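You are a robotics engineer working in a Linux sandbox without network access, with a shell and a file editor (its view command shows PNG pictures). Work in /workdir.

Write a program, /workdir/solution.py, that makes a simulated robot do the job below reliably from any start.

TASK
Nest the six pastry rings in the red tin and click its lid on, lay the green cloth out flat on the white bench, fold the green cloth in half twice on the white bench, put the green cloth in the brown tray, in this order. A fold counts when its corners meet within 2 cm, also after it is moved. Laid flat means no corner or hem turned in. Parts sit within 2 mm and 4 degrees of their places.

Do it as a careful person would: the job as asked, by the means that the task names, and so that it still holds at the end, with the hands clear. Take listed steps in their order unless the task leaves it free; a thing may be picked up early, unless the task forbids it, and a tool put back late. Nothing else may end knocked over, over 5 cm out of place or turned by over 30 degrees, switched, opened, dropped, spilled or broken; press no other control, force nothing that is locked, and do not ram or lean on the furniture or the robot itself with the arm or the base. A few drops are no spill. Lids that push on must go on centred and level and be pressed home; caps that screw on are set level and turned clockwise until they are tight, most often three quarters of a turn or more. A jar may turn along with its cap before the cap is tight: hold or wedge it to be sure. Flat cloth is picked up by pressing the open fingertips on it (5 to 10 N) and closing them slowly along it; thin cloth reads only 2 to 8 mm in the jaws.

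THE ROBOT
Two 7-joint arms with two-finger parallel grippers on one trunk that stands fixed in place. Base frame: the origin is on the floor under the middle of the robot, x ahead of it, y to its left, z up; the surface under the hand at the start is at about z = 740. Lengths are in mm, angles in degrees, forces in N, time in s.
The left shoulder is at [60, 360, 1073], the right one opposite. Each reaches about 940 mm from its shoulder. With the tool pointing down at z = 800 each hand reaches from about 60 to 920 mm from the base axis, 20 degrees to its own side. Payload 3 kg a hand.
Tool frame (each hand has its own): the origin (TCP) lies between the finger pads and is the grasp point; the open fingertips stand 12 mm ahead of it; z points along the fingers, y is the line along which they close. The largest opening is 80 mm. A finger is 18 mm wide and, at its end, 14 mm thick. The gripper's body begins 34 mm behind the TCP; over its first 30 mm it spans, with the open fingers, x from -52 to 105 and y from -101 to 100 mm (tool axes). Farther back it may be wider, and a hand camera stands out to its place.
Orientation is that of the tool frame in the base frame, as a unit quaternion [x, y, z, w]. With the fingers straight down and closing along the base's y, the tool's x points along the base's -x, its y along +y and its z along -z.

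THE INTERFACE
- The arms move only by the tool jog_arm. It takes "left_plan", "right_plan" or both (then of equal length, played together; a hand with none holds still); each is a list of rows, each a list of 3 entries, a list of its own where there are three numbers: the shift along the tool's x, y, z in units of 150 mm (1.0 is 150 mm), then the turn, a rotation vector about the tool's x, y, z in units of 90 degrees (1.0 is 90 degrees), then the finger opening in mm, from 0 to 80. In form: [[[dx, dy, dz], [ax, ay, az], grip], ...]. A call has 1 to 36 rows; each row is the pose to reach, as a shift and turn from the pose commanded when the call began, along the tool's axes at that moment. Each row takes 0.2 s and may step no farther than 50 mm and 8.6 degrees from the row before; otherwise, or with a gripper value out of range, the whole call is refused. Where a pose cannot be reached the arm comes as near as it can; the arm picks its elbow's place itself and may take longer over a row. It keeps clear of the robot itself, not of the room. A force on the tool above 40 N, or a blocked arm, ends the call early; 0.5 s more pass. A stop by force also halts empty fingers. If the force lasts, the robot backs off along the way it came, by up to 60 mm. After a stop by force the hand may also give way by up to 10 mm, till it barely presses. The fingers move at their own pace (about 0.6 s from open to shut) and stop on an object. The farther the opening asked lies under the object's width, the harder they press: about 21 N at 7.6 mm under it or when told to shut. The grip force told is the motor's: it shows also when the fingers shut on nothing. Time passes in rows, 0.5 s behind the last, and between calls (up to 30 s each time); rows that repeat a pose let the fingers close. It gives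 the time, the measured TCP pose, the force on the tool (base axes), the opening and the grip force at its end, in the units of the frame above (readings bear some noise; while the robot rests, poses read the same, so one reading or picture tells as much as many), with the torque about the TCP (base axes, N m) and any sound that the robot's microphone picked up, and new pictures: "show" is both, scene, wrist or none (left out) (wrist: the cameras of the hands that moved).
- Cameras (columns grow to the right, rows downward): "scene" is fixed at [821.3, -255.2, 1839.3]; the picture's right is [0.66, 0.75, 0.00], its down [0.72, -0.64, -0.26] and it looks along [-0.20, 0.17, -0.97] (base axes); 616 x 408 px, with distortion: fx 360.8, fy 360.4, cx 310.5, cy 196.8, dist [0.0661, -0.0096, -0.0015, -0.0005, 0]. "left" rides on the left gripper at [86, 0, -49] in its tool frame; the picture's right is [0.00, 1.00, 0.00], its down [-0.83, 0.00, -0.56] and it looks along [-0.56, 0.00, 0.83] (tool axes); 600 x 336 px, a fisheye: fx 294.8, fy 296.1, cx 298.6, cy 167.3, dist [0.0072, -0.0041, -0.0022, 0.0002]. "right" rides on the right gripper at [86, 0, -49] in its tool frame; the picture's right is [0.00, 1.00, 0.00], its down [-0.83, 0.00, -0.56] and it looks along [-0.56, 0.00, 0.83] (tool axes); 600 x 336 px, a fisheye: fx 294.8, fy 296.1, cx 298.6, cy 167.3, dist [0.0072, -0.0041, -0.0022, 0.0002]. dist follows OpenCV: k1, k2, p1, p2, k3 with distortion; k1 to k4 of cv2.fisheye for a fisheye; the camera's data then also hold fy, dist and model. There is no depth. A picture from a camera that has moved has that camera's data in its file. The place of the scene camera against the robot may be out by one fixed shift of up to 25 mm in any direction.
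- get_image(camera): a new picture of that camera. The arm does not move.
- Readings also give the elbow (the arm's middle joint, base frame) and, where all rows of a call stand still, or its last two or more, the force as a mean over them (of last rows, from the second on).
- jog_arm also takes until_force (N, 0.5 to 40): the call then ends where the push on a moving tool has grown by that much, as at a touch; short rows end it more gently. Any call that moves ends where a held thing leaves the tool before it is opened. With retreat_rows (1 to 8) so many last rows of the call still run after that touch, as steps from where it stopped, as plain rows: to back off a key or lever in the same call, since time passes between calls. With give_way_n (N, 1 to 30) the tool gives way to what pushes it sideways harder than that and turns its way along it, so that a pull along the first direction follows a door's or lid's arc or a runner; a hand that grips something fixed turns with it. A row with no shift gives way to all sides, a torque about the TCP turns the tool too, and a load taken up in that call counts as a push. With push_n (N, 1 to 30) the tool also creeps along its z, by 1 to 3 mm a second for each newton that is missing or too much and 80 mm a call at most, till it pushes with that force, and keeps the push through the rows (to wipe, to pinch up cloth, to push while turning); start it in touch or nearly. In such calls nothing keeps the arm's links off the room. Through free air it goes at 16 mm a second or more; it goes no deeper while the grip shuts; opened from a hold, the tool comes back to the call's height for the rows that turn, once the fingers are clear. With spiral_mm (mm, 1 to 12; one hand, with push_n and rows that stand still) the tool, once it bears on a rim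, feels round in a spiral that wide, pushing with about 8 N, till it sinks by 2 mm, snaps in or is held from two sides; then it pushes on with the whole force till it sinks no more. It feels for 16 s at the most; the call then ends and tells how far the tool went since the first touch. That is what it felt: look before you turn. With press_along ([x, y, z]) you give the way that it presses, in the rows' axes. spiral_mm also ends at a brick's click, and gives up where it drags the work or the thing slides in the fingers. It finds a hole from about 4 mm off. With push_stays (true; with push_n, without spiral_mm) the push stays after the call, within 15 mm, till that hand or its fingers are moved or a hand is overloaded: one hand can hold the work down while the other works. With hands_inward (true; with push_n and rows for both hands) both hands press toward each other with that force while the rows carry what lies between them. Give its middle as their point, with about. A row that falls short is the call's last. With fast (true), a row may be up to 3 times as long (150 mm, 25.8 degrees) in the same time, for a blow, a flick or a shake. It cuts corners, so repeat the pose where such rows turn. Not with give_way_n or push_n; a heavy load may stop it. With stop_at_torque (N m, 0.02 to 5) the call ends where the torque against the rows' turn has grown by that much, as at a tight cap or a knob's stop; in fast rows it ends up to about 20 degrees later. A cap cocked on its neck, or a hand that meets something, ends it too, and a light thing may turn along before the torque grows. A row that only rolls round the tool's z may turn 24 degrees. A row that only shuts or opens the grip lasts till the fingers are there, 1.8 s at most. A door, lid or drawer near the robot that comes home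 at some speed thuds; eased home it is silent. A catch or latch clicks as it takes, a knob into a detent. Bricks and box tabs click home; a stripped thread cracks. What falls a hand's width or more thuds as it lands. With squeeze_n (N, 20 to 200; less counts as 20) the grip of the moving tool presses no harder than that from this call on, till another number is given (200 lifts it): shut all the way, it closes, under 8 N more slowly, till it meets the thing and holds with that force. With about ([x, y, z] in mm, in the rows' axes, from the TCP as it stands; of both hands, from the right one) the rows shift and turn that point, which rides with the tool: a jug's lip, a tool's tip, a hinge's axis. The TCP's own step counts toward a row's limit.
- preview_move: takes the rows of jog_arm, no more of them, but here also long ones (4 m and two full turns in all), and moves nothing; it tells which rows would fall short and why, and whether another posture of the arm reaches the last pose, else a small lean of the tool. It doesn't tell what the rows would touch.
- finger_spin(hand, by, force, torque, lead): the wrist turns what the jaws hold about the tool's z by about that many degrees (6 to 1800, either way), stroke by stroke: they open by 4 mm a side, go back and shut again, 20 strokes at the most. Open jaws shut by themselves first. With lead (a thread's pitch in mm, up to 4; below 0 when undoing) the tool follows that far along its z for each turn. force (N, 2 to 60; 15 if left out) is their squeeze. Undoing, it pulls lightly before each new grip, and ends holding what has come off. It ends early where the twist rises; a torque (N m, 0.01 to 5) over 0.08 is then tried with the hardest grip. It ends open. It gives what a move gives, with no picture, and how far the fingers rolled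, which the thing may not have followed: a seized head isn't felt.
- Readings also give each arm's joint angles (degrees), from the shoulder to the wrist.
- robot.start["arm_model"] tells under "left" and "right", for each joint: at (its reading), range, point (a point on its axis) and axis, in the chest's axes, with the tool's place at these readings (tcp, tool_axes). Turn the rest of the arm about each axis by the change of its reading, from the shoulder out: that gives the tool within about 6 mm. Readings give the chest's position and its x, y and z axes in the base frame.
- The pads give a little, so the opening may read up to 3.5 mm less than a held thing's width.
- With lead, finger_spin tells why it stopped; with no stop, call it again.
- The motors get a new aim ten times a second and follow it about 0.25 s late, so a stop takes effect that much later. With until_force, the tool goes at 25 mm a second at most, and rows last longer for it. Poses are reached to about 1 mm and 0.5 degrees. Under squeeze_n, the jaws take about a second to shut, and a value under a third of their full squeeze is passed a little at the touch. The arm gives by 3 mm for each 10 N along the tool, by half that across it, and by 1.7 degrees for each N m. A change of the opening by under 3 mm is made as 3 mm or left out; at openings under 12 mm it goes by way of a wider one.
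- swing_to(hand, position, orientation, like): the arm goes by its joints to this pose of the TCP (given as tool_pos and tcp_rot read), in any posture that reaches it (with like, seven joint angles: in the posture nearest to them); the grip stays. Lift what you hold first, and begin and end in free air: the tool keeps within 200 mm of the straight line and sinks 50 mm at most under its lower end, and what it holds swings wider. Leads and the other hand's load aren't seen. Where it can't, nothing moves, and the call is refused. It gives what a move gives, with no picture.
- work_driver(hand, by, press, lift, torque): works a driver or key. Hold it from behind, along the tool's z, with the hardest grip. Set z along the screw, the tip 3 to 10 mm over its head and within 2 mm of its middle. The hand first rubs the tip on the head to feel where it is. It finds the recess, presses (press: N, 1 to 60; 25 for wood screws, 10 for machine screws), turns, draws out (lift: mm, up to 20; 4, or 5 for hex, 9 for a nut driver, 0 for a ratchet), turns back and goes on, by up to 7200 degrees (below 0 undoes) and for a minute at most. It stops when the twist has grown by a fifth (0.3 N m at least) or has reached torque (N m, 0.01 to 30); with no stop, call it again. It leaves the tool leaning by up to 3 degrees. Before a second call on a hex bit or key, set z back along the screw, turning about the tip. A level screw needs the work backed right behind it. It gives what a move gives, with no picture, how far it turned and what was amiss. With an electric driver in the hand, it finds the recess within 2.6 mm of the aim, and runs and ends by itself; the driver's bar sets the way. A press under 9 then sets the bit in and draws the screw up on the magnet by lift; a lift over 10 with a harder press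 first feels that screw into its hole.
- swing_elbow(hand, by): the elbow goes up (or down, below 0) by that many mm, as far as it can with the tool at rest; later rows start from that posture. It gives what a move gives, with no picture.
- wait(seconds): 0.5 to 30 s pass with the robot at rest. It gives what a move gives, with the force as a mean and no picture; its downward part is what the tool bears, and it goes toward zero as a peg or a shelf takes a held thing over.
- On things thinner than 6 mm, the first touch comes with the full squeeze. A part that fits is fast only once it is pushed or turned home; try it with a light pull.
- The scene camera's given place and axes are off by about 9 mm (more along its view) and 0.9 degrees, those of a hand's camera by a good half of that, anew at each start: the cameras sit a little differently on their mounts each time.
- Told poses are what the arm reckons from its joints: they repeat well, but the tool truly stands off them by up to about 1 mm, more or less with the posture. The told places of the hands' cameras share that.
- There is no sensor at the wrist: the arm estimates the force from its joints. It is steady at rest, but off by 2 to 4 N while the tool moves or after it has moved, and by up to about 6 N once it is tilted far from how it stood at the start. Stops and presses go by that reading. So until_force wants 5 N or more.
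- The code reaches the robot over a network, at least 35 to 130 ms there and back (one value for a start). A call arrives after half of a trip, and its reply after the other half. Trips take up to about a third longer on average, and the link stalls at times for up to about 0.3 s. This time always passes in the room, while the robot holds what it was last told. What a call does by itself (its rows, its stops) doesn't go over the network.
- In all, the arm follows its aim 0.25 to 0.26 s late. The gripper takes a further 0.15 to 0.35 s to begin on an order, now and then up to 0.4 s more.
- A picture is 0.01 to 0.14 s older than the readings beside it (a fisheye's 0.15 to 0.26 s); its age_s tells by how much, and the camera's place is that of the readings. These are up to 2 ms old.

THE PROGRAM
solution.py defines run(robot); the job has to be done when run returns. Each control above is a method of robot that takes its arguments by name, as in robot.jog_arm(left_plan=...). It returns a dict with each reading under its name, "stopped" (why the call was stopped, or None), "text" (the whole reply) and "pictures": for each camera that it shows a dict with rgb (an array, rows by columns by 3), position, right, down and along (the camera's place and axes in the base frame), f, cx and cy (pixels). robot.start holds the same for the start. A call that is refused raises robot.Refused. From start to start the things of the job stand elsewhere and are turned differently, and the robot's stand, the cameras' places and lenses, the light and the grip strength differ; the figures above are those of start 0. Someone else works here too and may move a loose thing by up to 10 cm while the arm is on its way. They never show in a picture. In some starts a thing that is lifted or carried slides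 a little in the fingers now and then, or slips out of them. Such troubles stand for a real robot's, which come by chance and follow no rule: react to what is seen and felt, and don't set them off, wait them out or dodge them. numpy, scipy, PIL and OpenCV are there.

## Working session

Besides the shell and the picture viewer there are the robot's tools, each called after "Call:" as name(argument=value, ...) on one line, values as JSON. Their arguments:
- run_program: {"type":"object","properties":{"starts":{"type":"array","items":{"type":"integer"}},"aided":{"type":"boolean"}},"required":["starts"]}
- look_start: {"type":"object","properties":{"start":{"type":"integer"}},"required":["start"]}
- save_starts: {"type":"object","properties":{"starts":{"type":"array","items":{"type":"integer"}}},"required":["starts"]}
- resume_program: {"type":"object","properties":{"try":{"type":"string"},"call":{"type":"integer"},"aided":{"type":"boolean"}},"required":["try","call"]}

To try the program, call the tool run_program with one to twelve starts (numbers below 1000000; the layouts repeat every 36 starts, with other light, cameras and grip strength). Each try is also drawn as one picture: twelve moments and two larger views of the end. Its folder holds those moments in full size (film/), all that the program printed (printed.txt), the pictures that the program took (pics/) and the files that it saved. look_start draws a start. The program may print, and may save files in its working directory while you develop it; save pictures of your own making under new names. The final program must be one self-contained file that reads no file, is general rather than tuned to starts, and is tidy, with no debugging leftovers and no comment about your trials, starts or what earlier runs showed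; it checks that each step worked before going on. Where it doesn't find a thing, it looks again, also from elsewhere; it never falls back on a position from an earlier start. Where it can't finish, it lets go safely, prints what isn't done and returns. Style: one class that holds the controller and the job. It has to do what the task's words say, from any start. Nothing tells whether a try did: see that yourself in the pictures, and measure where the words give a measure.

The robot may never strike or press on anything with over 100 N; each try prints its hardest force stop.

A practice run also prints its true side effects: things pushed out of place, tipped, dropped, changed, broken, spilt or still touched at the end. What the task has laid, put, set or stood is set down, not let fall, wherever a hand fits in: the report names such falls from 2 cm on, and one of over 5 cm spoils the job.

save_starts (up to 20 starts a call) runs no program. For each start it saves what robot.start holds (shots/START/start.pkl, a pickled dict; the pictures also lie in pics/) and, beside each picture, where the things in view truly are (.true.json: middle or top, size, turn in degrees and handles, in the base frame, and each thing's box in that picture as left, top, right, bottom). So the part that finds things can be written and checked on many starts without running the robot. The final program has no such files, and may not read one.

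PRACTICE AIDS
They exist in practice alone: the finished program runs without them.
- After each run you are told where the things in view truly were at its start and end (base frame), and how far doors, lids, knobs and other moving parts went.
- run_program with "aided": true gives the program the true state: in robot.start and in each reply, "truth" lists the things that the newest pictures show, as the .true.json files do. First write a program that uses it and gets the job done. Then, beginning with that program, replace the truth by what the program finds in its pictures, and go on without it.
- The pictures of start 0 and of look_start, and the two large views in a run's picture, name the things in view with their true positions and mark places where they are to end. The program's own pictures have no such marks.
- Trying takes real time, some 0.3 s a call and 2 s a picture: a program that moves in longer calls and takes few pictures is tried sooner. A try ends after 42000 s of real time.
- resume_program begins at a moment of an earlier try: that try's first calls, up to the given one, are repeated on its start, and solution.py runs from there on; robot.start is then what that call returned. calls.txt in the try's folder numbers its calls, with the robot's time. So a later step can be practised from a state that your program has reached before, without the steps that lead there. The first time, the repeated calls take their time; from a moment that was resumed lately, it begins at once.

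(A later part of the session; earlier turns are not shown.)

View /workdir/view/a.png

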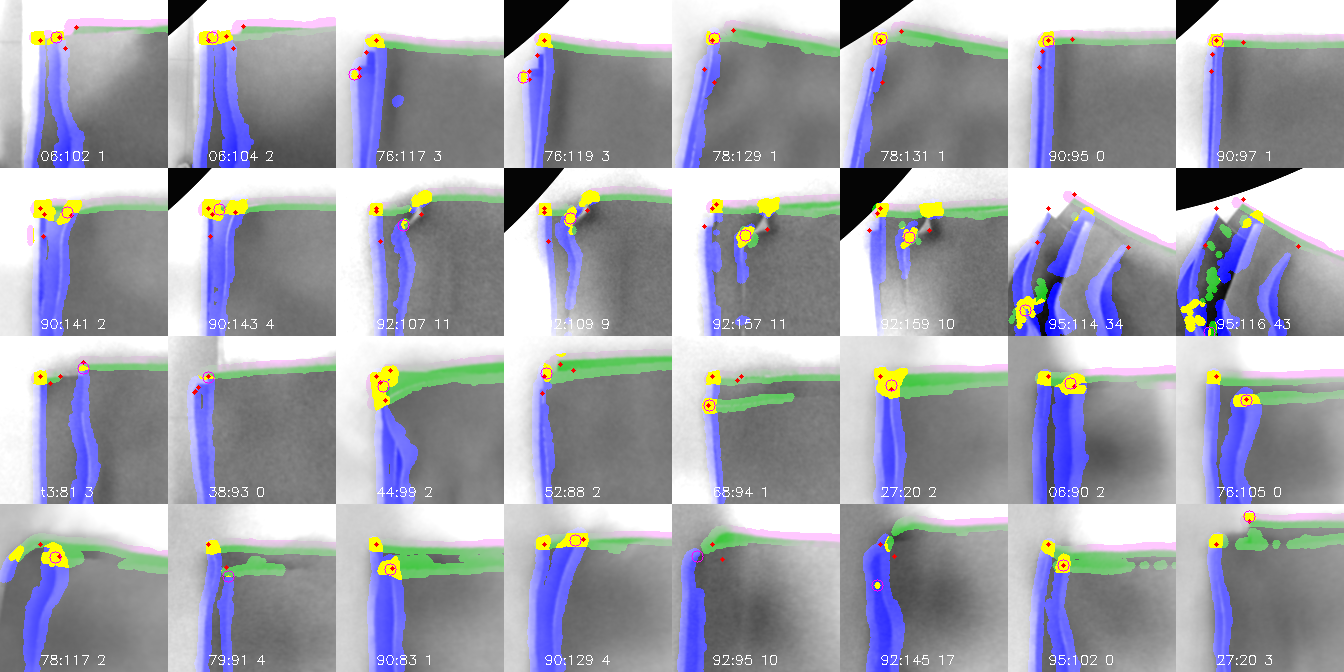

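```bash
cd /workdir && cat build.sh && wc -l src/*.py dev/*.py && cat src/10_head.py
```

```text
#!/bin/bash
cd /workdir
if [ -n "$1" ]; then cat src/[1-8]*.py dev/dev.py "$@" > solution.py; else cat src/*.py > solution.py; fi
python3 -m py_compile solution.py && date
   458 src/10_head.py
   282 src/20_cloth_vision.py
   186 src/30_control.py
   437 src/40_rings.py
    90 src/50_room.py
   402 src/60_cloth.py
   146 src/70_fold.py
    30 src/80_job.py
     4 src/90_run.py
    61 dev/base.py
    17 dev/bite.py
    22 dev/c1.py
    24 dev/c2.py
    61 dev/c3.py
     8 dev/c4.py
    19 dev/c5.py
     6 dev/c6.py
    12 dev/c7.py
   107 dev/cd.py
    33 dev/chain.py
    14 dev/cl.py
    19 dev/crease.py
    45 dev/dev.py
    23 dev/e1.py
    28 dev/e2.py
    13 dev/e3.py
    10 dev/e4.py
     8 dev/ed.py
    45 dev/f1.py
    59 dev/g0.py
     5 dev/g1.py
    30 dev/g2.py
    33 dev/g3.py
    32 dev/g4.py
     2 dev/g5.py
    51 dev/h0.py
    16 dev/h1.py
    17 dev/h2.py
    33 dev/k0.py
     2 dev/k1.py
    29 dev/kin.py
    28 dev/m0.py
     5 dev/m1.py
    31 dev/mock.py
    16 dev/off.py
    15 dev/p1.py
    28 dev/p2.py
     2 dev/r4.py
    16 dev/s1.py
    12 dev/t1.py
    25 dev/t10.py
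    15 dev/t11.py
    26 dev/t12.py
    29 dev/t2.py
    39 dev/t3.py
    22 dev/t4.py
    16 dev/t5.py
    25 dev/t6.py
    20 dev/t7.py
    11 dev/t8.py
    23 dev/t9.py
    33 dev/y0.py
    24 dev/y1.py
     8 dev/y2.py
     8 dev/y3.py
    17 dev/y4.py
    50 dev/z0.py
     9 dev/z1.py
    10 dev/z2.py
    20 dev/z3.py
    27 dev/z4.py
  3529 total
"""Nest the pastry rings, close the tin, then spread, fold and stow the cloth.

Lengths are in mm and angles in degrees, in the robot's base frame.  A pose is
[x, y, z, yaw, tilt, roll]: all angles zero is the tool pointing down with its
camera on the robot's side, and a positive tilt raises the camera's side.
"""
from collections import namedtuple
from contextlib import suppress
from itertools import combinations
from types import SimpleNamespace

import cv2
import numpy as np
from scipy.ndimage import gaussian_filter1d, minimum_filter1d
from scipy.optimize import least_squares
from scipy.spatial.transform import Rotation

LEFT, RIGHT = "left", "right"
HANDS = (LEFT, RIGHT)
SIDE = {LEFT: 1, RIGHT: -1}
OTHER = {LEFT: RIGHT, RIGHT: LEFT}
DOWN = np.diag([-1.0, 1.0, -1.0])
UP = np.array([0.0, 0.0, 1.0])

BENCH_Z = 740.0
TIP = 12.0                  # fingertips ahead of the TCP
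FINGER = 14.0               # the thickness of a fingertip
CAMERA = np.array([86.0, 0.0, -49.0])       # a hand's camera, in its tool frame
TILTS = (0, 10, 19, 27)     # a leaning hand reaches farther
TIN_FLOOR = 3.0
LID_SEAT = 10.0             # the closed lid's lower edge above the bench
KNOB_TOP = 49.0
KNOB = 22.0
PATIENCE = 3000.0           # s, after which no new attempt at the cloth is begun
DEEPEST = 555.0             # how far beyond the bench's near edge a hand stays clear of the wall
SAFE_Z = 880.0              # a hand at this height clears all that lies on the bench

LENGTH, BREADTH = 490.0, 350.0      # of the cloth
DIAGONAL = float(np.hypot(LENGTH, BREADTH))
PRESS_Z = BENCH_Z + TIP     # the TCP when the fingertips touch the bench
CORNER_GRIPS = ((34.0, 46.0), (42.0, 60.0), (56.0, 76.0))   # distances from a corner's tip, and openings
CORNER_DEPTH, CORNER_OPENING = CORNER_GRIPS[0]
INSET = CORNER_DEPTH / np.sqrt(2)       # how far a pinch at a corner is from its hems
RUN_UP = 95.0               # how far the hands go while the end of a hanging cloth lands
LEAST_GAP = 1.3             # between fingers that hold cloth
RIDGE, RIDGE_OPENING = 52.5, 74.0   # a ridge for a fold is pinched up so far from the hem, with this opening
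CURLS = (12.0, 3.0)         # for each fold, what the cloth's curl below the fingers adds when it is ironed open
LEVEL, RISING = (9.0, 4.5), (7.0, 11.0)     # a hand's first and last pitch as it smooths cloth, or opens a flap
HEM_Y = 90.0                # where the open end of the halved cloth is to lie
# For each fold its stages: how far short of their end and how high the hands go, then how widely they look.
PAGE_TURNS = (((((175, 246), (165, 150)), 80), (((108, 118), (48, 58)), 45), (((14, 24),), 45), (((0, 14),), 0)),
              ((((163, 34), (96, 72), (38, 44)), 45), (((6, 24),), 45), (((0, 20),), 0)))
SCOOP_PIN = (28.0, 30.0)    # where the folded cloth is pinned, from its far side and from its right side
TRAY = (320.0, 250.0)
TRAY_FLOOR_Z, TRAY_RIM_Z = BENCH_Z + 4, BENCH_Z + 30

CELL = 2.0                  # maps of the bench: rows along x, columns along y
MAP_ORIGIN = np.array([150.0, -760.0])
MAP_SHAPE = (460, 720)

# Hue range and least saturation of each colour, after white balance.
COLOURS = {
    "teal": (168, 205, 0.25), "pink": (322, 352, 0.22), "orange": (11, 29, 0.42),
    "yellow": (33, 58, 0.30), "green": (90, 142, 0.17), "purple": (238, 300, 0.17),
    "red": (349, 372, 0.26), "brown": (0, 34, 0.19), "cloth": (115, 182, 0.14),
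}
# Colour, radius and height of the round things; for the tin, of its red band.
ROUND = {
    "teal": ("teal", 11.4, 30.0), "pink": ("pink", 14.8, 30.0),
    "orange": ("orange", 18.3, 30.0), "yellow": ("yellow", 21.8, 30.0),
    "green": ("green", 25.3, 30.0), "purple": ("purple", 28.8, 30.0),
    "lid": ("red", 36.4, 28.4), "tin": ("red", 36.1, 10.3),
}
RINGS = ("teal", "pink", "orange", "yellow", "green", "purple")

# Both hands at once: their middle, the heading of the line from the right hand to the left,
# their distance, how far each is turned toward the other, and how far both lean about the line.
Pair = namedtuple("Pair", "x y z line span left_toe right_toe pitch", defaults=(90.0, 90.0, 0.0))


class Failed(Exception):
    """A step of the job could not be done."""


# ---------------------------------------------------------------- geometry

def unit(v):
    v = np.asarray(v, float)
    return v / np.maximum(np.linalg.norm(v, axis=-1, keepdims=True), 1e-9)


def heading(v):
    return float(np.degrees(np.arctan2(v[1], v[0])))


def direction(angle):
    return np.array([np.cos(np.radians(angle)), np.sin(np.radians(angle))])


def across(v):
    """The plane vector v turned a quarter turn to the left."""
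    return np.array([-v[1], v[0]])


def wrap(angle, period=360.0):
    return (angle + period / 2) % period - period / 2


def pose_at(xy, z, yaw=0.0, tilt=0.0, roll=0.0):
    return np.array([xy[0], xy[1], z, yaw, tilt, roll], float)


def raised(pose, z):
    return np.r_[pose[:2], z, pose[3:]]


def shifted(pose, by):
    return pose + np.r_[by, np.zeros(6 - len(by))]


def tool_axes(pose):
    """The tool's axes in the base frame, as columns."""
    (sa, sb, sc), (ca, cb, cc) = np.sin(np.radians(pose[3:])), np.cos(np.radians(pose[3:]))
    return np.array([[ca * cb, ca * sb * sc - sa * cc, ca * sb * cc + sa * sc],
                     [sa * cb, sa * sb * sc + ca * cc, sa * sb * cc - ca * sc],
                     [-sb, cb * sc, cb * cc]]) @ DOWN


def turned(pose, pivot, angle):
    """A pose leaned by an angle about a level axis through its TCP."""
    turn = Rotation.from_rotvec(np.r_[pivot, 0.0] * angle, degrees=True).as_matrix()
    yaw, tilt, roll = Rotation.from_matrix(turn @ tool_axes(pose) @ DOWN).as_euler("ZYX", degrees=True)
    return np.r_[pose[:3], pose[3] + wrap(yaw - pose[3]), tilt, roll]


def underside(pose):
    """The height of the lowest corner of the gripper's body."""
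    body = np.array([[x, y, -34.0] for x in (-52, 105) for y in (-100, 100)])
    return pose[2] + (body @ tool_axes(pose)[2]).min()


# ---------------------------------------------------------------- pictures

def lens_angle(shot, theta):
    k, t2 = shot.dist, theta * theta
    return theta * (1 + t2 * (k[0] + t2 * (k[1] + t2 * (k[2] + t2 * k[3]))))


def project(shot, points):
    """Pixels at which a hand camera sees points."""
    local = (np.asarray(points, float) - shot.eye) @ shot.axes.T
    radial = np.maximum(np.hypot(local[..., 0], local[..., 1]), 1e-9)
    scale = lens_angle(shot, np.minimum(np.arctan2(radial, local[..., 2]), 1.6)) / radial
    return local[..., :2] * scale[..., None] * shot.focal + shot.centre


def unproject(shot, pixels, z):
    """Where the rays through pixels meet the level z."""
    plane = (np.asarray(pixels, float) - shot.centre) / shot.focal
    seen = np.maximum(np.linalg.norm(plane, axis=-1), 1e-9)
    theta = seen
    for _ in range(4):
        theta = theta + seen - lens_angle(shot, theta)
    rays = np.concatenate([plane * (np.sin(theta) / seen)[..., None],
                           np.cos(theta)[..., None]], axis=-1) @ shot.axes
    return shot.eye + rays * ((z - shot.eye[2]) / np.minimum(rays[..., 2:], -1e-3))


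def sample(image, pixels, outside=0.0):
    """An image's values at pixels, interpolated."""
    flat = np.asarray(pixels, np.float32).reshape(-1, 2)
    rows = np.resize(flat, (-(-len(flat) // 512), 512, 2))
    values = cv2.remap(image, rows, None, cv2.INTER_LINEAR,
                       borderMode=cv2.BORDER_CONSTANT, borderValue=outside)
    return values.ravel()[:len(flat)].reshape(np.shape(pixels)[:-1])


def correct_mount(shot, offset):
    """Applies a calibration: the mount's shift and turn, and how far blur moves an edge."""
    shot.eye = shot.told_eye + offset[:3] @ shot.told_axes
    shot.axes = Rotation.from_rotvec(offset[3:6], degrees=True).as_matrix() @ shot.told_axes
    shot.fringe = offset[6]


def bench_tint(rgb):
    """The colour cast of a picture that shows mostly bench."""
    pixels = rgb[20:240:4, 60:-60:4].reshape(-1, 3).astype(np.float32) + 1
    pixels = pixels[pixels.mean(axis=1) > np.percentile(pixels.mean(axis=1), 55)]
    return np.median(pixels / pixels.mean(axis=1, keepdims=True), axis=0)


def make_shot(picture, hand, pose, gap, tint, offset):
    """A hand camera's picture, white-balanced, with its geometry and blind spots."""
    rgb = cv2.GaussianBlur(picture["rgb"].astype(np.float32), (0, 0), 0.7) / tint
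    hsv = cv2.cvtColor((rgb / 255).astype(np.float32), cv2.COLOR_RGB2HSV)
    light = (picture["rgb"] / (255 * tint)).astype(np.float32) ** 2.2
    shot = SimpleNamespace(
        purity=cv2.GaussianBlur(np.ptp(light, axis=2), (0, 0), 0.7) * 400,
        hand=hand, pose=pose, hue=hsv[..., 0], saturation=hsv[..., 1],
        chroma=np.ptp(rgb, axis=2).astype(np.float32), grey=rgb.mean(axis=2).astype(np.float32),
        told_eye=np.array(picture["position"], float),
        told_axes=np.array([picture["right"], picture["down"], picture["along"]], float),
        focal=np.array([picture["f"], picture["fy"]]), dist=picture["dist"],
        centre=np.array([picture["cx"], picture["cy"]]), masks={}, lookups={})
    correct_mount(shot, offset)
    blind = np.zeros(shot.hue.shape, np.uint8)
    for side in (-1, 1):
        finger = np.array([[x, side * (gap / 2 + y), z] for x in (-11, 11)
                           for y, z in ((0, 13), (15, 13), (0, -14), (20, -6), (42, -34))])
        hull = cv2.convexHull(project(shot, pose[:3] + finger @ tool_axes(pose).T).astype(np.int32))
        cv2.fillConvexPoly(blind, hull, 1)
    blind = cv2.dilate(blind, np.ones((3, 3), np.uint8), iterations=5 if offset.any() else 16)
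    rows, columns = np.indices(blind.shape)
    blind[np.hypot(columns - shot.centre[0], rows - shot.centre[1]) > 305] = 1
    shot.visible = (1 - blind).astype(np.float32)
    return shot


def colour_mask(shot, colour):
    if colour not in shot.masks:
        low, high, saturation = COLOURS[colour]
        if colour in RINGS and shot.eye[2] > BENCH_Z + 200:     # from afar, thin walls look paler
            saturation *= 0.6
        mask = ((shot.hue - low) % 360 < high - low) & (shot.saturation > saturation)
        shot.masks[colour] = (mask & (shot.chroma > 5)).astype(np.float32)
    return shot.masks[colour]


def to_cells(xy):
    """Map pixels (column, row) of places on the bench."""
    return ((np.asarray(xy)[..., :2] - MAP_ORIGIN) / CELL)[..., ::-1]


def to_bench(cells):
    return np.asarray(cells, float)[..., ::-1] * CELL + MAP_ORIGIN


def map_of(shot, image, z=BENCH_Z + 2):
    """An image of a shot, laid out on the bench's map."""
    if z not in shot.lookups:
        xy = to_bench(np.indices(MAP_SHAPE)[::-1].transpose(1, 2, 0))
        shot.lookups[z] = project(shot, np.dstack([xy, np.full(MAP_SHAPE, z)])).astype(np.float32)
    return cv2.remap(image, shot.lookups[z], None, cv2.INTER_LINEAR)


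def disc(size):
    return cv2.getStructuringElement(cv2.MORPH_ELLIPSE, (size, size))


# ---------------------------------------------------------------- round things

def label(name):
    return name + " ring" if name in RINGS else name


def width(name):
    """How wide a thing is where it is held."""
    return KNOB if name == "lid" else 2 * ROUND[name][1]


def hold_height(name):
    """The TCP above the foot of a held thing."""
    return 47.0 if name == "lid" else 32.0


def close_views(grasp):
    """Poses above a grasp, to either side, from which the camera sees the thing's wall well."""
    axes = tool_axes(grasp)
    behind = np.linalg.norm((axes @ CAMERA)[:2])
    aside = np.sqrt(max(0.0, (84 + 1.2 * grasp[4]) ** 2 - behind ** 2))
    return [shifted(grasp, side * axes[:, 1] + 48 * UP) for side in {-aside, aside}]


def sight(shot, point):
    """The level direction in which a camera sees a point."""
    return unit((point - shot.eye) * [1, 1, 0])


def cross_bearings(shots, readings, point=None):
    """A vector, and the error along the line of sight that its readings in several shots share."""
    sights = [sight(shot, readings[0] if point is None else point) for shot in shots]
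    terms = np.vstack([np.c_[np.eye(3), along] for along in sights])
    solution = np.linalg.lstsq(terms, np.ravel(readings), rcond=None)[0]
    return np.r_[solution[:2], readings[0][2]], solution[3]


def outline(shot, name, foot, axis=UP):
    """Points on a round thing's silhouette, from its foot, and their normals in the picture."""
    _, radius, height = ROUND[name]
    first = unit(np.cross(axis, [0.3, 1.0, 0.7]))
    angles = np.linspace(0, 2 * np.pi, 64, endpoint=False)[:, None]
    radial = np.cos(angles) * first + np.sin(angles) * np.cross(axis, first)
    view = shot.eye - foot
    along = view @ axis
    facing = radial @ view > radius
    on_foot = facing if along > 0 else ~facing
    on_top = ~facing if along > height else facing
    if 0 < along <= height:
        on_foot = on_top = facing
    if name == "tin":
        on_top = np.zeros_like(facing)
    nested = name in RINGS and abs(foot[2] - BENCH_Z - TIN_FLOOR) < 1e-6
    if nested:                              # the tin hides the lower part of the wall
        on_foot = np.zeros_like(facing)
    points = [radial[on_foot] * radius, radial[on_top] * radius + axis * height]
    tangents = [np.cross(axis, radial[on_foot]), np.cross(axis, radial[on_top])]
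    level = view - along * axis
    if np.linalg.norm(level) > radius + 1:
        cosine = radius / np.linalg.norm(level)
        steps = np.arange(17.5 if nested else 2.5, height - 1, 3.0)[:, None]
        for side in (-1, 1):
            edge = cosine * unit(level) + side * np.sqrt(1 - cosine ** 2) * np.cross(axis, unit(level))
            points.append(edge * radius + steps * axis)
            tangents.append(np.tile(axis, (len(steps), 1)))
    points, tangents = np.vstack(points), np.vstack(tangents)
    pixels = project(shot, foot + points)
    normals = unit(project(shot, foot + points + 0.2 * tangents) - pixels)[:, ::-1] * [1, -1]
    outward = pixels - project(shot, foot + axis * height / 2)
    return points, normals * np.sign((normals * outward).sum(axis=1))[:, None]


def find_edges(shot, name, foot, axis=UP, reach=4.0):
    """Pairs a thing's silhouette with the edges of its colour in the picture."""
    points, normals = outline(shot, name, foot, axis)
    if len(points) < 8:
        return SimpleNamespace(points=points[:0], normals=normals[:0], pixels=normals[:0], seen=0)
    pixels = project(shot, foot + points)
    steps = np.arange(-reach - 3, reach + 3.1, 0.5)
    lines = pixels[:, None] + steps[:, None] * normals[:, None]
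    seen = sample(shot.visible, lines[:, [len(steps) // 2 - 6, len(steps) // 2 + 6]]).min(axis=1) > 0.9
    total = np.cumsum(sample(colour_mask(shot, ROUND[name][0]), lines), axis=1)
    drop = (2 * total[:, 4:-4] - total[:, :-8] - total[:, 8:]) / 4
    best = np.argmax(drop - 0.02 * np.abs(steps[4:-4]), axis=1)
    rows = np.arange(len(points))
    chroma = sample(shot.purity, lines)
    window = np.clip(best[:, None] + np.arange(-1, 9), 0, len(steps) - 2)
    fall = np.maximum(chroma[rows[:, None], window] - chroma[rows[:, None], window + 1], 0) ** 2
    shift = ((steps[window] + 0.25) * fall).sum(axis=1) / np.maximum(fall.sum(axis=1), 1e-6)
    found = pixels + shift[:, None] * normals
    good = seen & (drop[rows, best] > 0.5) & (fall.sum(axis=1) > 0.02) & (sample(shot.visible, found) > 0.9)
    return SimpleNamespace(points=points[good], normals=normals[good], pixels=found[good],
                           seen=int(seen.sum()))


def edge_errors(shot, edges, foot, turn=None):
    points = edges.points if turn is None else edges.points @ turn.T
    return ((project(shot, foot + points) - edges.pixels) * edges.normals).sum(axis=1) + shot.fringe


def fit_round(shot, name, foot, shifts=np.eye(3)[:2], axis=UP, hinges=(), reaches=(6, 3, 2)):
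    """Fits a round thing's silhouette; it may shift along `shifts` and turn about `hinges`."""
    foot, count = np.array(foot, float), len(shifts)
    hinges = np.reshape(hinges, (-1, 3))
    # The last unknown swells the silhouette: light and shade move a colour's edge a little.
    stiffness = np.r_[np.full(count + len(hinges), 0.03), 4.0 if count == 3 or name == "tin" else 0.8]

    def turn(x):
        return Rotation.from_rotvec(x[count:-1] @ hinges, degrees=True).as_matrix()

    def errors(x):
        return np.r_[edge_errors(shot, edges, foot + x[:count] @ shifts, turn(x)) + x[-1], stiffness * x]

    for reach in reaches:
        edges = find_edges(shot, name, foot, axis, reach)
        if len(edges.points) < 10:
            return SimpleNamespace(foot=foot, axis=axis, match=0.0, count=0)
        result = least_squares(errors, np.zeros(len(stiffness)), loss="soft_l1", f_scale=0.4, max_nfev=15)
        foot, axis = foot + result.x[:count] @ shifts, turn(result.x) @ axis
    pixel = np.linalg.norm(foot - shot.eye) / shot.focal[0]
    close = int((np.abs(result.fun[:len(edges.points)]) < max(1.1, 0.55 / pixel)).sum())
    match = close / max(edges.seen, 24) if abs(result.x[-1]) < 1.3 + 0.7 / pixel else 0.0
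    return SimpleNamespace(foot=foot, axis=axis, match=match, count=close)


def detect_round(shot, name, z=BENCH_Z):
    """Fits of an upright round thing at the patches of its colour, the best first."""
    colour, radius, height = ROUND[name]
    mask = colour_mask(shot, colour)
    patches = cv2.dilate((mask * shot.visible).astype(np.uint8), np.ones((3, 3), np.uint8))
    _, _, stats, centres = cv2.connectedComponentsWithStats(patches)
    span = np.linspace(-1, 1, 21) * (radius + 15)
    grid = np.stack(np.meshgrid(span, span, [0.0]), axis=-1).reshape(-1, 3)
    fits = []
    for index in 1 + np.argsort(-stats[1:, cv2.CC_STAT_AREA])[:5]:
        guess = np.r_[unproject(shot, centres[index], z + height / 2)[:2], z]
        if stats[index, cv2.CC_STAT_AREA] < 30 or np.linalg.norm(guess - shot.eye) > 850:
            continue
        points, normals = outline(shot, name, guess)
        if len(points) < 8:
            continue
        pixels = project(shot, guess + grid[:, None] + points[::2])
        margin = max(1.2, 0.6 * (span[1] - span[0]) * shot.focal[0] / np.linalg.norm(guess - shot.eye))
        score = (sample(mask, pixels - margin * normals[::2])
                 * (1 - sample(mask, pixels + margin * normals[::2], 1.0))).sum(axis=1)
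        fit = fit_round(shot, name, guess + grid[np.argmax(score)], reaches=(3 * margin + 2, 3, 2))
        if name == "tin" and sample(mask, project(shot, fit.foot + 20 * UP)) > 0.5:
            continue
        if fit.match > 0.45:
            fits.append(fit)
    return sorted(fits, key=lambda fit: -fit.match)


def best_supported(fits):
    """Of fits from several pictures, the one that most agree with; None if there are none."""
    return max(fits, default=None, key=lambda fit: fit.match + sum(
        other.match * other.count for other in fits if np.linalg.norm(other.foot - fit.foot) < 20))


def detect_lying(shot, name):
    """The best fit of a ring that lies on its side, or None."""
    colour, radius, height = ROUND[name]
    mask = (colour_mask(shot, colour) * shot.visible).astype(np.uint8)
    _, _, stats, centres = cv2.connectedComponentsWithStats(cv2.dilate(mask, np.ones((5, 5), np.uint8)))
    fits = []
    for index in 1 + np.argsort(-stats[1:, cv2.CC_STAT_AREA])[:2]:
        middle = unproject(shot, centres[index], BENCH_Z + radius)
        if stats[index, cv2.CC_STAT_AREA] > 80 and np.linalg.norm(middle - shot.eye) < 600:
            for angle in range(0, 180, 20):
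                axis = np.r_[direction(angle), 0.0]
                fits.append(fit_round(shot, name, middle - axis * height / 2, axis=axis, hinges=[UP],
                                      reaches=(12, 6, 3, 2)))
    return max((fit for fit in fits if fit.match > 0.65), key=lambda fit: fit.match, default=None)


def hide_round(shot, name, foot, axis):
    """Marks what a round thing covers in a picture as not visible."""
    hull = cv2.convexHull(project(shot, foot + outline(shot, name, foot, axis)[0]).astype(np.int32))
    cv2.fillConvexPoly(shot.visible, hull, 0.0)
    cv2.polylines(shot.visible, [hull], True, 0.0, 5)


def adjust_mounts(shots, places, offsets):
    """Refines the cameras' mounts and the things' places together, from many views."""
    names, hands = list(places), sorted({shot.hand for shot in shots})
    prior = np.tile([0.1] * 3 + [1.0] * 4, len(hands))
    x = np.r_[np.ravel([offsets[hand] for hand in hands]), np.ravel([places[n][:2] for n in names])]

    def unpack(x):
        mounts = dict(zip(hands, x[:len(prior)].reshape(-1, 7)))
        for shot in shots:
            correct_mount(shot, mounts[shot.hand])
        return mounts, {n: np.r_[xy, BENCH_Z] for n, xy in zip(names, x[len(prior):].reshape(-1, 2))}

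    def errors(x):
        feet = unpack(x)[1]
        return np.concatenate([edge_errors(shot, edges, feet[name]) for shot, name, edges in pairs]
                              + [prior * x[:len(prior)], 0.01 * (x - first)])

    for slack in (25, 6):
        feet, pairs, first = unpack(x)[1], [], x.copy()
        for shot in shots:
            for name in names:
                fit = fit_round(shot, name, feet[name], reaches=(12, 4, 2))
                if fit.match > 0.6 and name != "tin" and np.linalg.norm(fit.foot - feet[name]) < slack:
                    pairs.append((shot, name, find_edges(shot, name, fit.foot, reach=2)))
        result = least_squares(errors, x, loss="soft_l1", f_scale=0.5, max_nfev=30, x_scale="jac")
        x = result.x
    return unpack(x)
```

```bash
cd /workdir && cat src/20_cloth_vision.py
```

```text
# ---------------------------------------------------------------- the cloth in pictures

def colour_map(shots, colour, z=BENCH_Z + 2):
    """The map cells that have a colour, and those that are seen at all."""
    seen = sum(map_of(shot, shot.visible, z) for shot in shots)
    coloured = sum(map_of(shot, colour_mask(shot, colour) * shot.visible, z) for shot in shots)
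    mask = (coloured > np.maximum(0.5 * seen, 0.3)).astype(np.uint8)
    mask = cv2.morphologyEx(cv2.morphologyEx(mask, cv2.MORPH_OPEN, disc(3)), cv2.MORPH_CLOSE, disc(3))
    return mask, seen > 0.5


def border(mask):
    """The outline, anticlockwise in even steps, of a map's largest patch; None if that is small."""
    contours = cv2.findContours(mask, cv2.RETR_EXTERNAL, cv2.CHAIN_APPROX_NONE)[0]
    contour = max(contours, key=cv2.contourArea, default=None)
    if contour is None or cv2.contourArea(contour) * CELL ** 2 < 4000:
        return None
    points = to_bench(contour[:, 0])
    points = gaussian_filter1d(points, 1.2, axis=0, mode="wrap")
    if area(points) < 0:
        points = points[::-1]
    closed = np.vstack([points, points[:1]])
    run = np.r_[0, np.cumsum(np.linalg.norm(np.diff(closed, axis=0), axis=1))]
    steps = np.arange(0, run[-1] - 1, CELL)
    points = np.c_[np.interp(steps, run, closed[:, 0]), np.interp(steps, run, closed[:, 1])]
    tangents = unit(np.roll(points, -2, axis=0) - np.roll(points, 2, axis=0))
    return points + 0.45 * CELL * tangents[:, ::-1] * [1, -1]


def cross(a, b):
    return a[..., 0] * b[..., 1] - a[..., 1] * b[..., 0]


def area(points):
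    return cross(points, np.roll(points, -1, axis=0)).sum() / 2


def fit_line(points):
    """A point on the line through these points, and its direction from the first to the last."""
    middle = points.mean(axis=0)
    along = np.linalg.svd(points - middle)[2][0]
    return middle, along * np.sign((points[-1] - points[0]) @ along)


def meet(first, second):
    """Where two lines cross."""
    return first[0] + first[1] * cross(second[0] - first[0], second[1]) / cross(first[1], second[1])


def find_corners(points):
    """The jutting corners of an outline."""
    ahead, behind = (unit(np.roll(points, -step, axis=0) - points) for step in (14, -14))
    angles = np.degrees(np.arctan2(cross(ahead, behind), (ahead * behind).sum(axis=1))) % 360
    corners = []
    for index in np.flatnonzero((angles < 135) & (angles == minimum_filter1d(angles, 29, mode="wrap"))):
        sides = [np.take(points, index + way * np.arange(3, 22), axis=0, mode="wrap") for way in (1, -1)]
        lines = [fit_line(side) for side in sides]
        angle = np.degrees(np.arccos(np.clip(lines[0][1] @ lines[1][1], -1, 1)))
        apex = meet(*lines) if 25 < angle < 150 else points[index]
        blunt = float(np.linalg.norm(apex - points[index]))
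        rough = max(np.abs(cross(side - line[0], line[1])).max() for side, line in zip(sides, lines))
        corners.append(SimpleNamespace(
            tip=apex if blunt < 5 else points[index], angle=angle, blunt=blunt,
            inward=unit(ahead[index] + behind[index]), flaw=blunt + rough + abs(angle - 90) / 4))
    return corners


def nearest(points, places):
    """The points of an outline that are nearest to some places."""
    return points[np.linalg.norm(points - np.asarray(places)[..., None, :], axis=-1).argmin(axis=-1)]


def depth_in(points, xy):
    """How far a place lies inside an outline; below 0, outside."""
    return cv2.pointPolygonTest(points.astype(np.float32), (float(xy[0]), float(xy[1])), True)


def fit_rectangle(points, snap=24.0):
    """The four straight sides that fit an outline; its corners go anticlockwise, a long side first.

    Where the outline has a sharp corner close by, that is taken.
    """
    box = cv2.boxPoints(cv2.minAreaRect(points.astype(np.float32))).astype(float)
    box = box if area(box) > 0 else box[::-1]
    box = np.roll(box, -int(np.linalg.norm(box[1] - box[0]) < np.linalg.norm(box[2] - box[1])), axis=0)
    lines = [fit_line(nearest(points, np.linspace(a, b, 40)[3:-3])) for a, b in zip(box, np.roll(box, -1, axis=0))]
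    corners = box
    if all(cross(lines[i - 1][1], lines[i][1]) > 0.8 for i in range(4)):
        corners = np.array([meet(lines[i - 1], lines[i]) for i in range(4)])
    sharp = [corner for corner in find_corners(points) if abs(corner.angle - 90) < 20 and corner.blunt < 7]
    matches = [[corner.tip for corner in sharp if np.linalg.norm(corner.tip - xy) < snap] for xy in corners]
    corners = np.array([tips[0] if tips else xy for tips, xy in zip(matches, corners)])
    sides = np.roll(corners, -1, axis=0) - corners
    return SimpleNamespace(
        corners=corners, middle=corners.mean(axis=0), axis=wrap(heading(sides[0] - sides[2]), 180),
        lengths=np.linalg.norm(sides[::2], axis=1), breadths=np.linalg.norm(sides[1::2], axis=1),
        rough=max(abs(depth_in(corners, xy)) for xy in points[::3]),
        blunt=np.linalg.norm(nearest(points, corners) - corners, axis=1).max())


def measures(rectangle, length, breadth, margin):
    """Whether an outline is a rectangle whose sides are this long, within a margin."""
    errors = np.r_[rectangle.lengths - length, rectangle.breadths - breadth]
    return max(*np.abs(errors), rectangle.rough, rectangle.blunt) < margin


def lies_flat(points):
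    """Whether an outline is that of the whole cloth, with no corner or hem turned in."""
    rectangle = fit_rectangle(points)
    return area(points) > 0.945 * LENGTH * BREADTH and measures(rectangle, LENGTH, BREADTH, 21) and rectangle.blunt < 11


def lies_folded(points, folds):
    """Whether an outline is that of the cloth folded in half once or twice."""
    length, breadth = (BREADTH + 5, LENGTH / 2 - 12) if folds == 1 else (LENGTH / 2 - 9, BREADTH / 2 - 4)
    return measures(fit_rectangle(points, snap=0), length, breadth, 21)


def ahead(pair, distance, z):
    """A pair shifted forward, square to its line, and set at a height."""
    x, y = np.array(pair[:2]) + distance * direction(pair.line - 90)
    return pair._replace(x=x, y=y, z=z)


def splay(span):
    """The tilt that keeps the wrists apart when the hands are this close."""
    return float(np.clip((span - 260) / 5, -12, 0))


def inward(line, hand, toe=45.0):
    """The way into the cloth from the corner that a hand holds, if the cloth lies ahead of this line."""
    return direction(line - 90 - SIDE[hand] * toe)


def side_corners(points, line, side):
    """The corners of a rectangle's rear (1) or front (-1) side, which runs along about this line."""
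    corners = fit_rectangle(points).corners
    return {hand: corners[np.argmin(corners @ inward(line, hand, 90 - 45 * side))] for hand in HANDS}


def far_right_corner(points):
    """The corner at which the twice folded cloth is closed, and the heading of its far side."""
    tips = side_corners(points, 90.0, -1)
    return tips[RIGHT], heading(tips[LEFT] - tips[RIGHT])


def closed_corner(line):
    """From the middle of the twice folded cloth, which lies along this line, to where it is held."""
    return (BREADTH / 4 - SCOOP_PIN[0] + 5) * direction(line - 90) - (LENGTH / 4 - SCOOP_PIN[1]) * direction(line)


def corner_near(shot, xy, way, reach, z=BENCH_Z + 2):
    """The corner of the cloth that lies near a place and leads about this way into the cloth.

    As its tip may stand up, it is also judged by its hems: `square` is where they would meet.
    """
    points = border(colour_map([shot], "cloth", z)[0])
    corners = [corner for corner in ([] if points is None else find_corners(points))
               if corner.inward @ way > 0.85 and np.linalg.norm(corner.tip - xy) < reach]
    if not corners:
        raise Failed("a corner of the cloth is not where it should be")
    corner = min(corners, key=lambda corner: np.linalg.norm(corner.tip - xy))
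    hems = np.array([direction(heading(way) + turn) for turn in (-45, 45)])
    near = np.take(points, np.linalg.norm(points - corner.tip, axis=1).argmin() + np.arange(-45, 46), axis=0, mode="wrap")
    runs = (near - corner.tip) @ hems.T
    offsets = [runs[(20 < runs[:, i]) & (runs[:, i] < 60) & (np.abs(runs[:, 1 - i]) < 25), 1 - i] for i in (1, 0)]
    corner.square = corner.tip + [np.median(offset) if len(offset) else 0.0 for offset in offsets] @ hems
    return corner


def corner_at(points, xy, way):
    """The corner of an outline near a place that leads about this way into it, or else its blunt end there."""
    corners = [corner for corner in find_corners(points)
               if corner.angle < 112 and corner.inward @ way > 0.6 and np.linalg.norm(corner.tip - xy) < 45]
    if corners:
        return min(corners, key=lambda corner: np.linalg.norm(corner.tip - xy))
    depth = next((depth for depth in range(-20, 200, 2) if depth_in(points, xy + depth * way) > 0), 200)
    return SimpleNamespace(tip=xy + (depth - 6) * way, inward=way, flaw=15 + abs(depth) / 2)


def edge_between(points, corners):
    """An edge of the cloth with a corner for each hand; its way is -1 if the cloth lies ahead of its line, else 1."""
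    left, right = sorted(corners, key=lambda corner: -corner.tip[1])
    return SimpleNamespace(
        corners={LEFT: left, RIGHT: right}, flaw=left.flaw + right.flaw,
        length=np.linalg.norm(left.tip - right.tip), line=heading(left.tip - right.tip),
        way=np.sign(cross(left.tip - right.tip, points.mean(axis=0) - right.tip)))


def long_edges(points):
    """The long edges of a cloth that lies nearly open."""
    box = fit_rectangle(points, snap=0).corners
    ways = unit(unit(np.roll(box, 1, axis=0) - box) + unit(np.roll(box, -1, axis=0) - box))
    corners = [corner_at(points, xy, way) for xy, way in zip(box, ways)]
    return [edge_between(points, corners[:2]), edge_between(points, corners[2:])]


def turned_corners(points, least):
    """Of a cloth that lies open otherwise, the corners of which at least this much is turned in or up."""
    rectangle = fit_rectangle(points)
    if area(points) < 0.86 * LENGTH * BREADTH or rectangle.lengths.min() < LENGTH - 45:
        return []
    return [SimpleNamespace(tip=tip, way=unit(tip - fold), size=np.linalg.norm(tip - fold))
            for tip, fold in zip(rectangle.corners, nearest(points, rectangle.corners))
            if np.linalg.norm(tip - fold) > least and depth_in(points, tip) < 0]


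def crossing_edges(points):
    """The long edges of a cloth that lies folded along its diagonal.

    Each runs from one of two peaks, past the notch between them, to the farther end of the fold.
    """
    hull = cv2.convexHull(points.astype(np.float32))[:, 0].astype(float)
    ends = np.array(max(combinations(hull, 2), key=lambda pair: np.linalg.norm(pair[1] - pair[0])))
    along = unit(ends[1] - ends[0])
    runs, heights = (points - ends.mean(axis=0)) @ along, np.abs(cross(along, points - ends[0]))
    depths = np.array([depth_in(hull, xy) for xy in points]) * (heights > 110) * (np.abs(runs) < 110)
    notch, edges = np.argmax(depths), []
    for end, side in ((ends[0], 1), (ends[1], -1)):
        tall = heights * (side * (runs - runs[notch]) >= 0 if depths[notch] > 8 else 1)
        peak = points[tall > tall.max() - 4].mean(axis=0)
        inner = points[np.linalg.norm(points - end, axis=1) < 60].mean(axis=0)
        edge = edge_between(points, [corner_at(points, peak, unit(unit(ends - peak).sum(axis=0))),
                                     corner_at(points, end, unit(inner - end))])
        edge.notch, edge.onward = points[notch], unit(unit(end - points[notch]) + unit(points[notch] - peak))
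        if tall.max() > 150 and edge.length > 380:
            edges.append(edge)
    return edges


def seam_contrast(shot, start, along):
    """How dark a line a picture shows on the cloth, from near a place on in about this direction."""
    steps, offsets = np.arange(0, 90, 2.0), np.arange(-22, 22.1, 1.0)
    contrasts = []
    for angle in np.arange(-12, 12.1, 1.5) + heading(along):
        xy = start + steps[:, None, None] * direction(angle) + offsets[:, None] * across(direction(angle))
        pixels = project(shot, np.dstack([xy, np.full(xy.shape[:2], BENCH_Z + 4)]))
        light = np.log(sample(shot.grey, pixels) + 1)
        cloth = sample(colour_mask(shot, "cloth") * shot.visible, pixels) > 0.9
        darkness = (light[:, :-8] + light[:, 8:]) / 2 - light[:, 4:-4]
        contrasts.append((darkness * cloth[:, :-8] * cloth[:, 8:]).mean(axis=0).max())
    return max(contrasts)


def has_moved(shot, points):
    """Whether a picture shows cloth well outside an earlier outline."""
    mask = colour_map([shot], "cloth")[0] & colour_map([shot], "cloth", BENCH_Z + 24)[0]
    around = np.zeros_like(mask)
    cv2.circle(around, tuple(int(v) for v in to_cells(shot.pose)), int(260 / CELL), 1, -1)
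    cv2.fillPoly(around, [to_cells(points).astype(np.int32)], 0)
    return cv2.morphologyEx(mask & around, cv2.MORPH_OPEN, disc(7)).sum() * CELL ** 2 > 1200


# ---------------------------------------------------------------- the bench and the tray in pictures

def bench_edge(shots, start, outward):
    """Where the bench ends, going from a place on it in a direction."""
    steps = np.arange(0, 560, CELL)
    xy = start + steps[:, None, None] * outward + np.arange(-150, 151, 10)[:, None] * across(outward)
    strength = np.zeros(len(steps) - 6)
    for shot in shots:
        pixels = project(shot, np.dstack([xy, np.full(xy.shape[:2], BENCH_Z)]))
        grey, chroma, seen = (sample(image, pixels) for image in (shot.grey, shot.chroma, shot.visible))
        change = (np.abs(grey[6:] - grey[:-6]) + np.abs(chroma[6:] - chroma[:-6])) / (grey[:-6] + 10)
        strength = np.maximum(strength, np.median(change * (seen[6:] * seen[:-6] > 0.9), axis=1))
    return start + steps[np.argmax(strength > min(0.7 * strength.max(), 0.3))] * outward


def detect_tray(shot):
    """The rectangle of the tray's rim, or None."""
    mask = colour_map([shot], "brown", TRAY_RIM_Z)[0]
    _, labels, stats, _ = cv2.connectedComponentsWithStats(cv2.morphologyEx(mask, cv2.MORPH_CLOSE, disc(7)))
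    for index in 1 + np.argsort(-stats[1:, cv2.CC_STAT_AREA])[:4]:
        points = border((labels == index).astype(np.uint8))
        if points is not None:
            rectangle = fit_rectangle(points, snap=0)
            if np.abs([rectangle.lengths - TRAY[0], rectangle.breadths - TRAY[1]]).max() < 22:
                rectangle.axis = 45 + wrap(rectangle.axis - 45, 180)
                return rectangle
    return None
```

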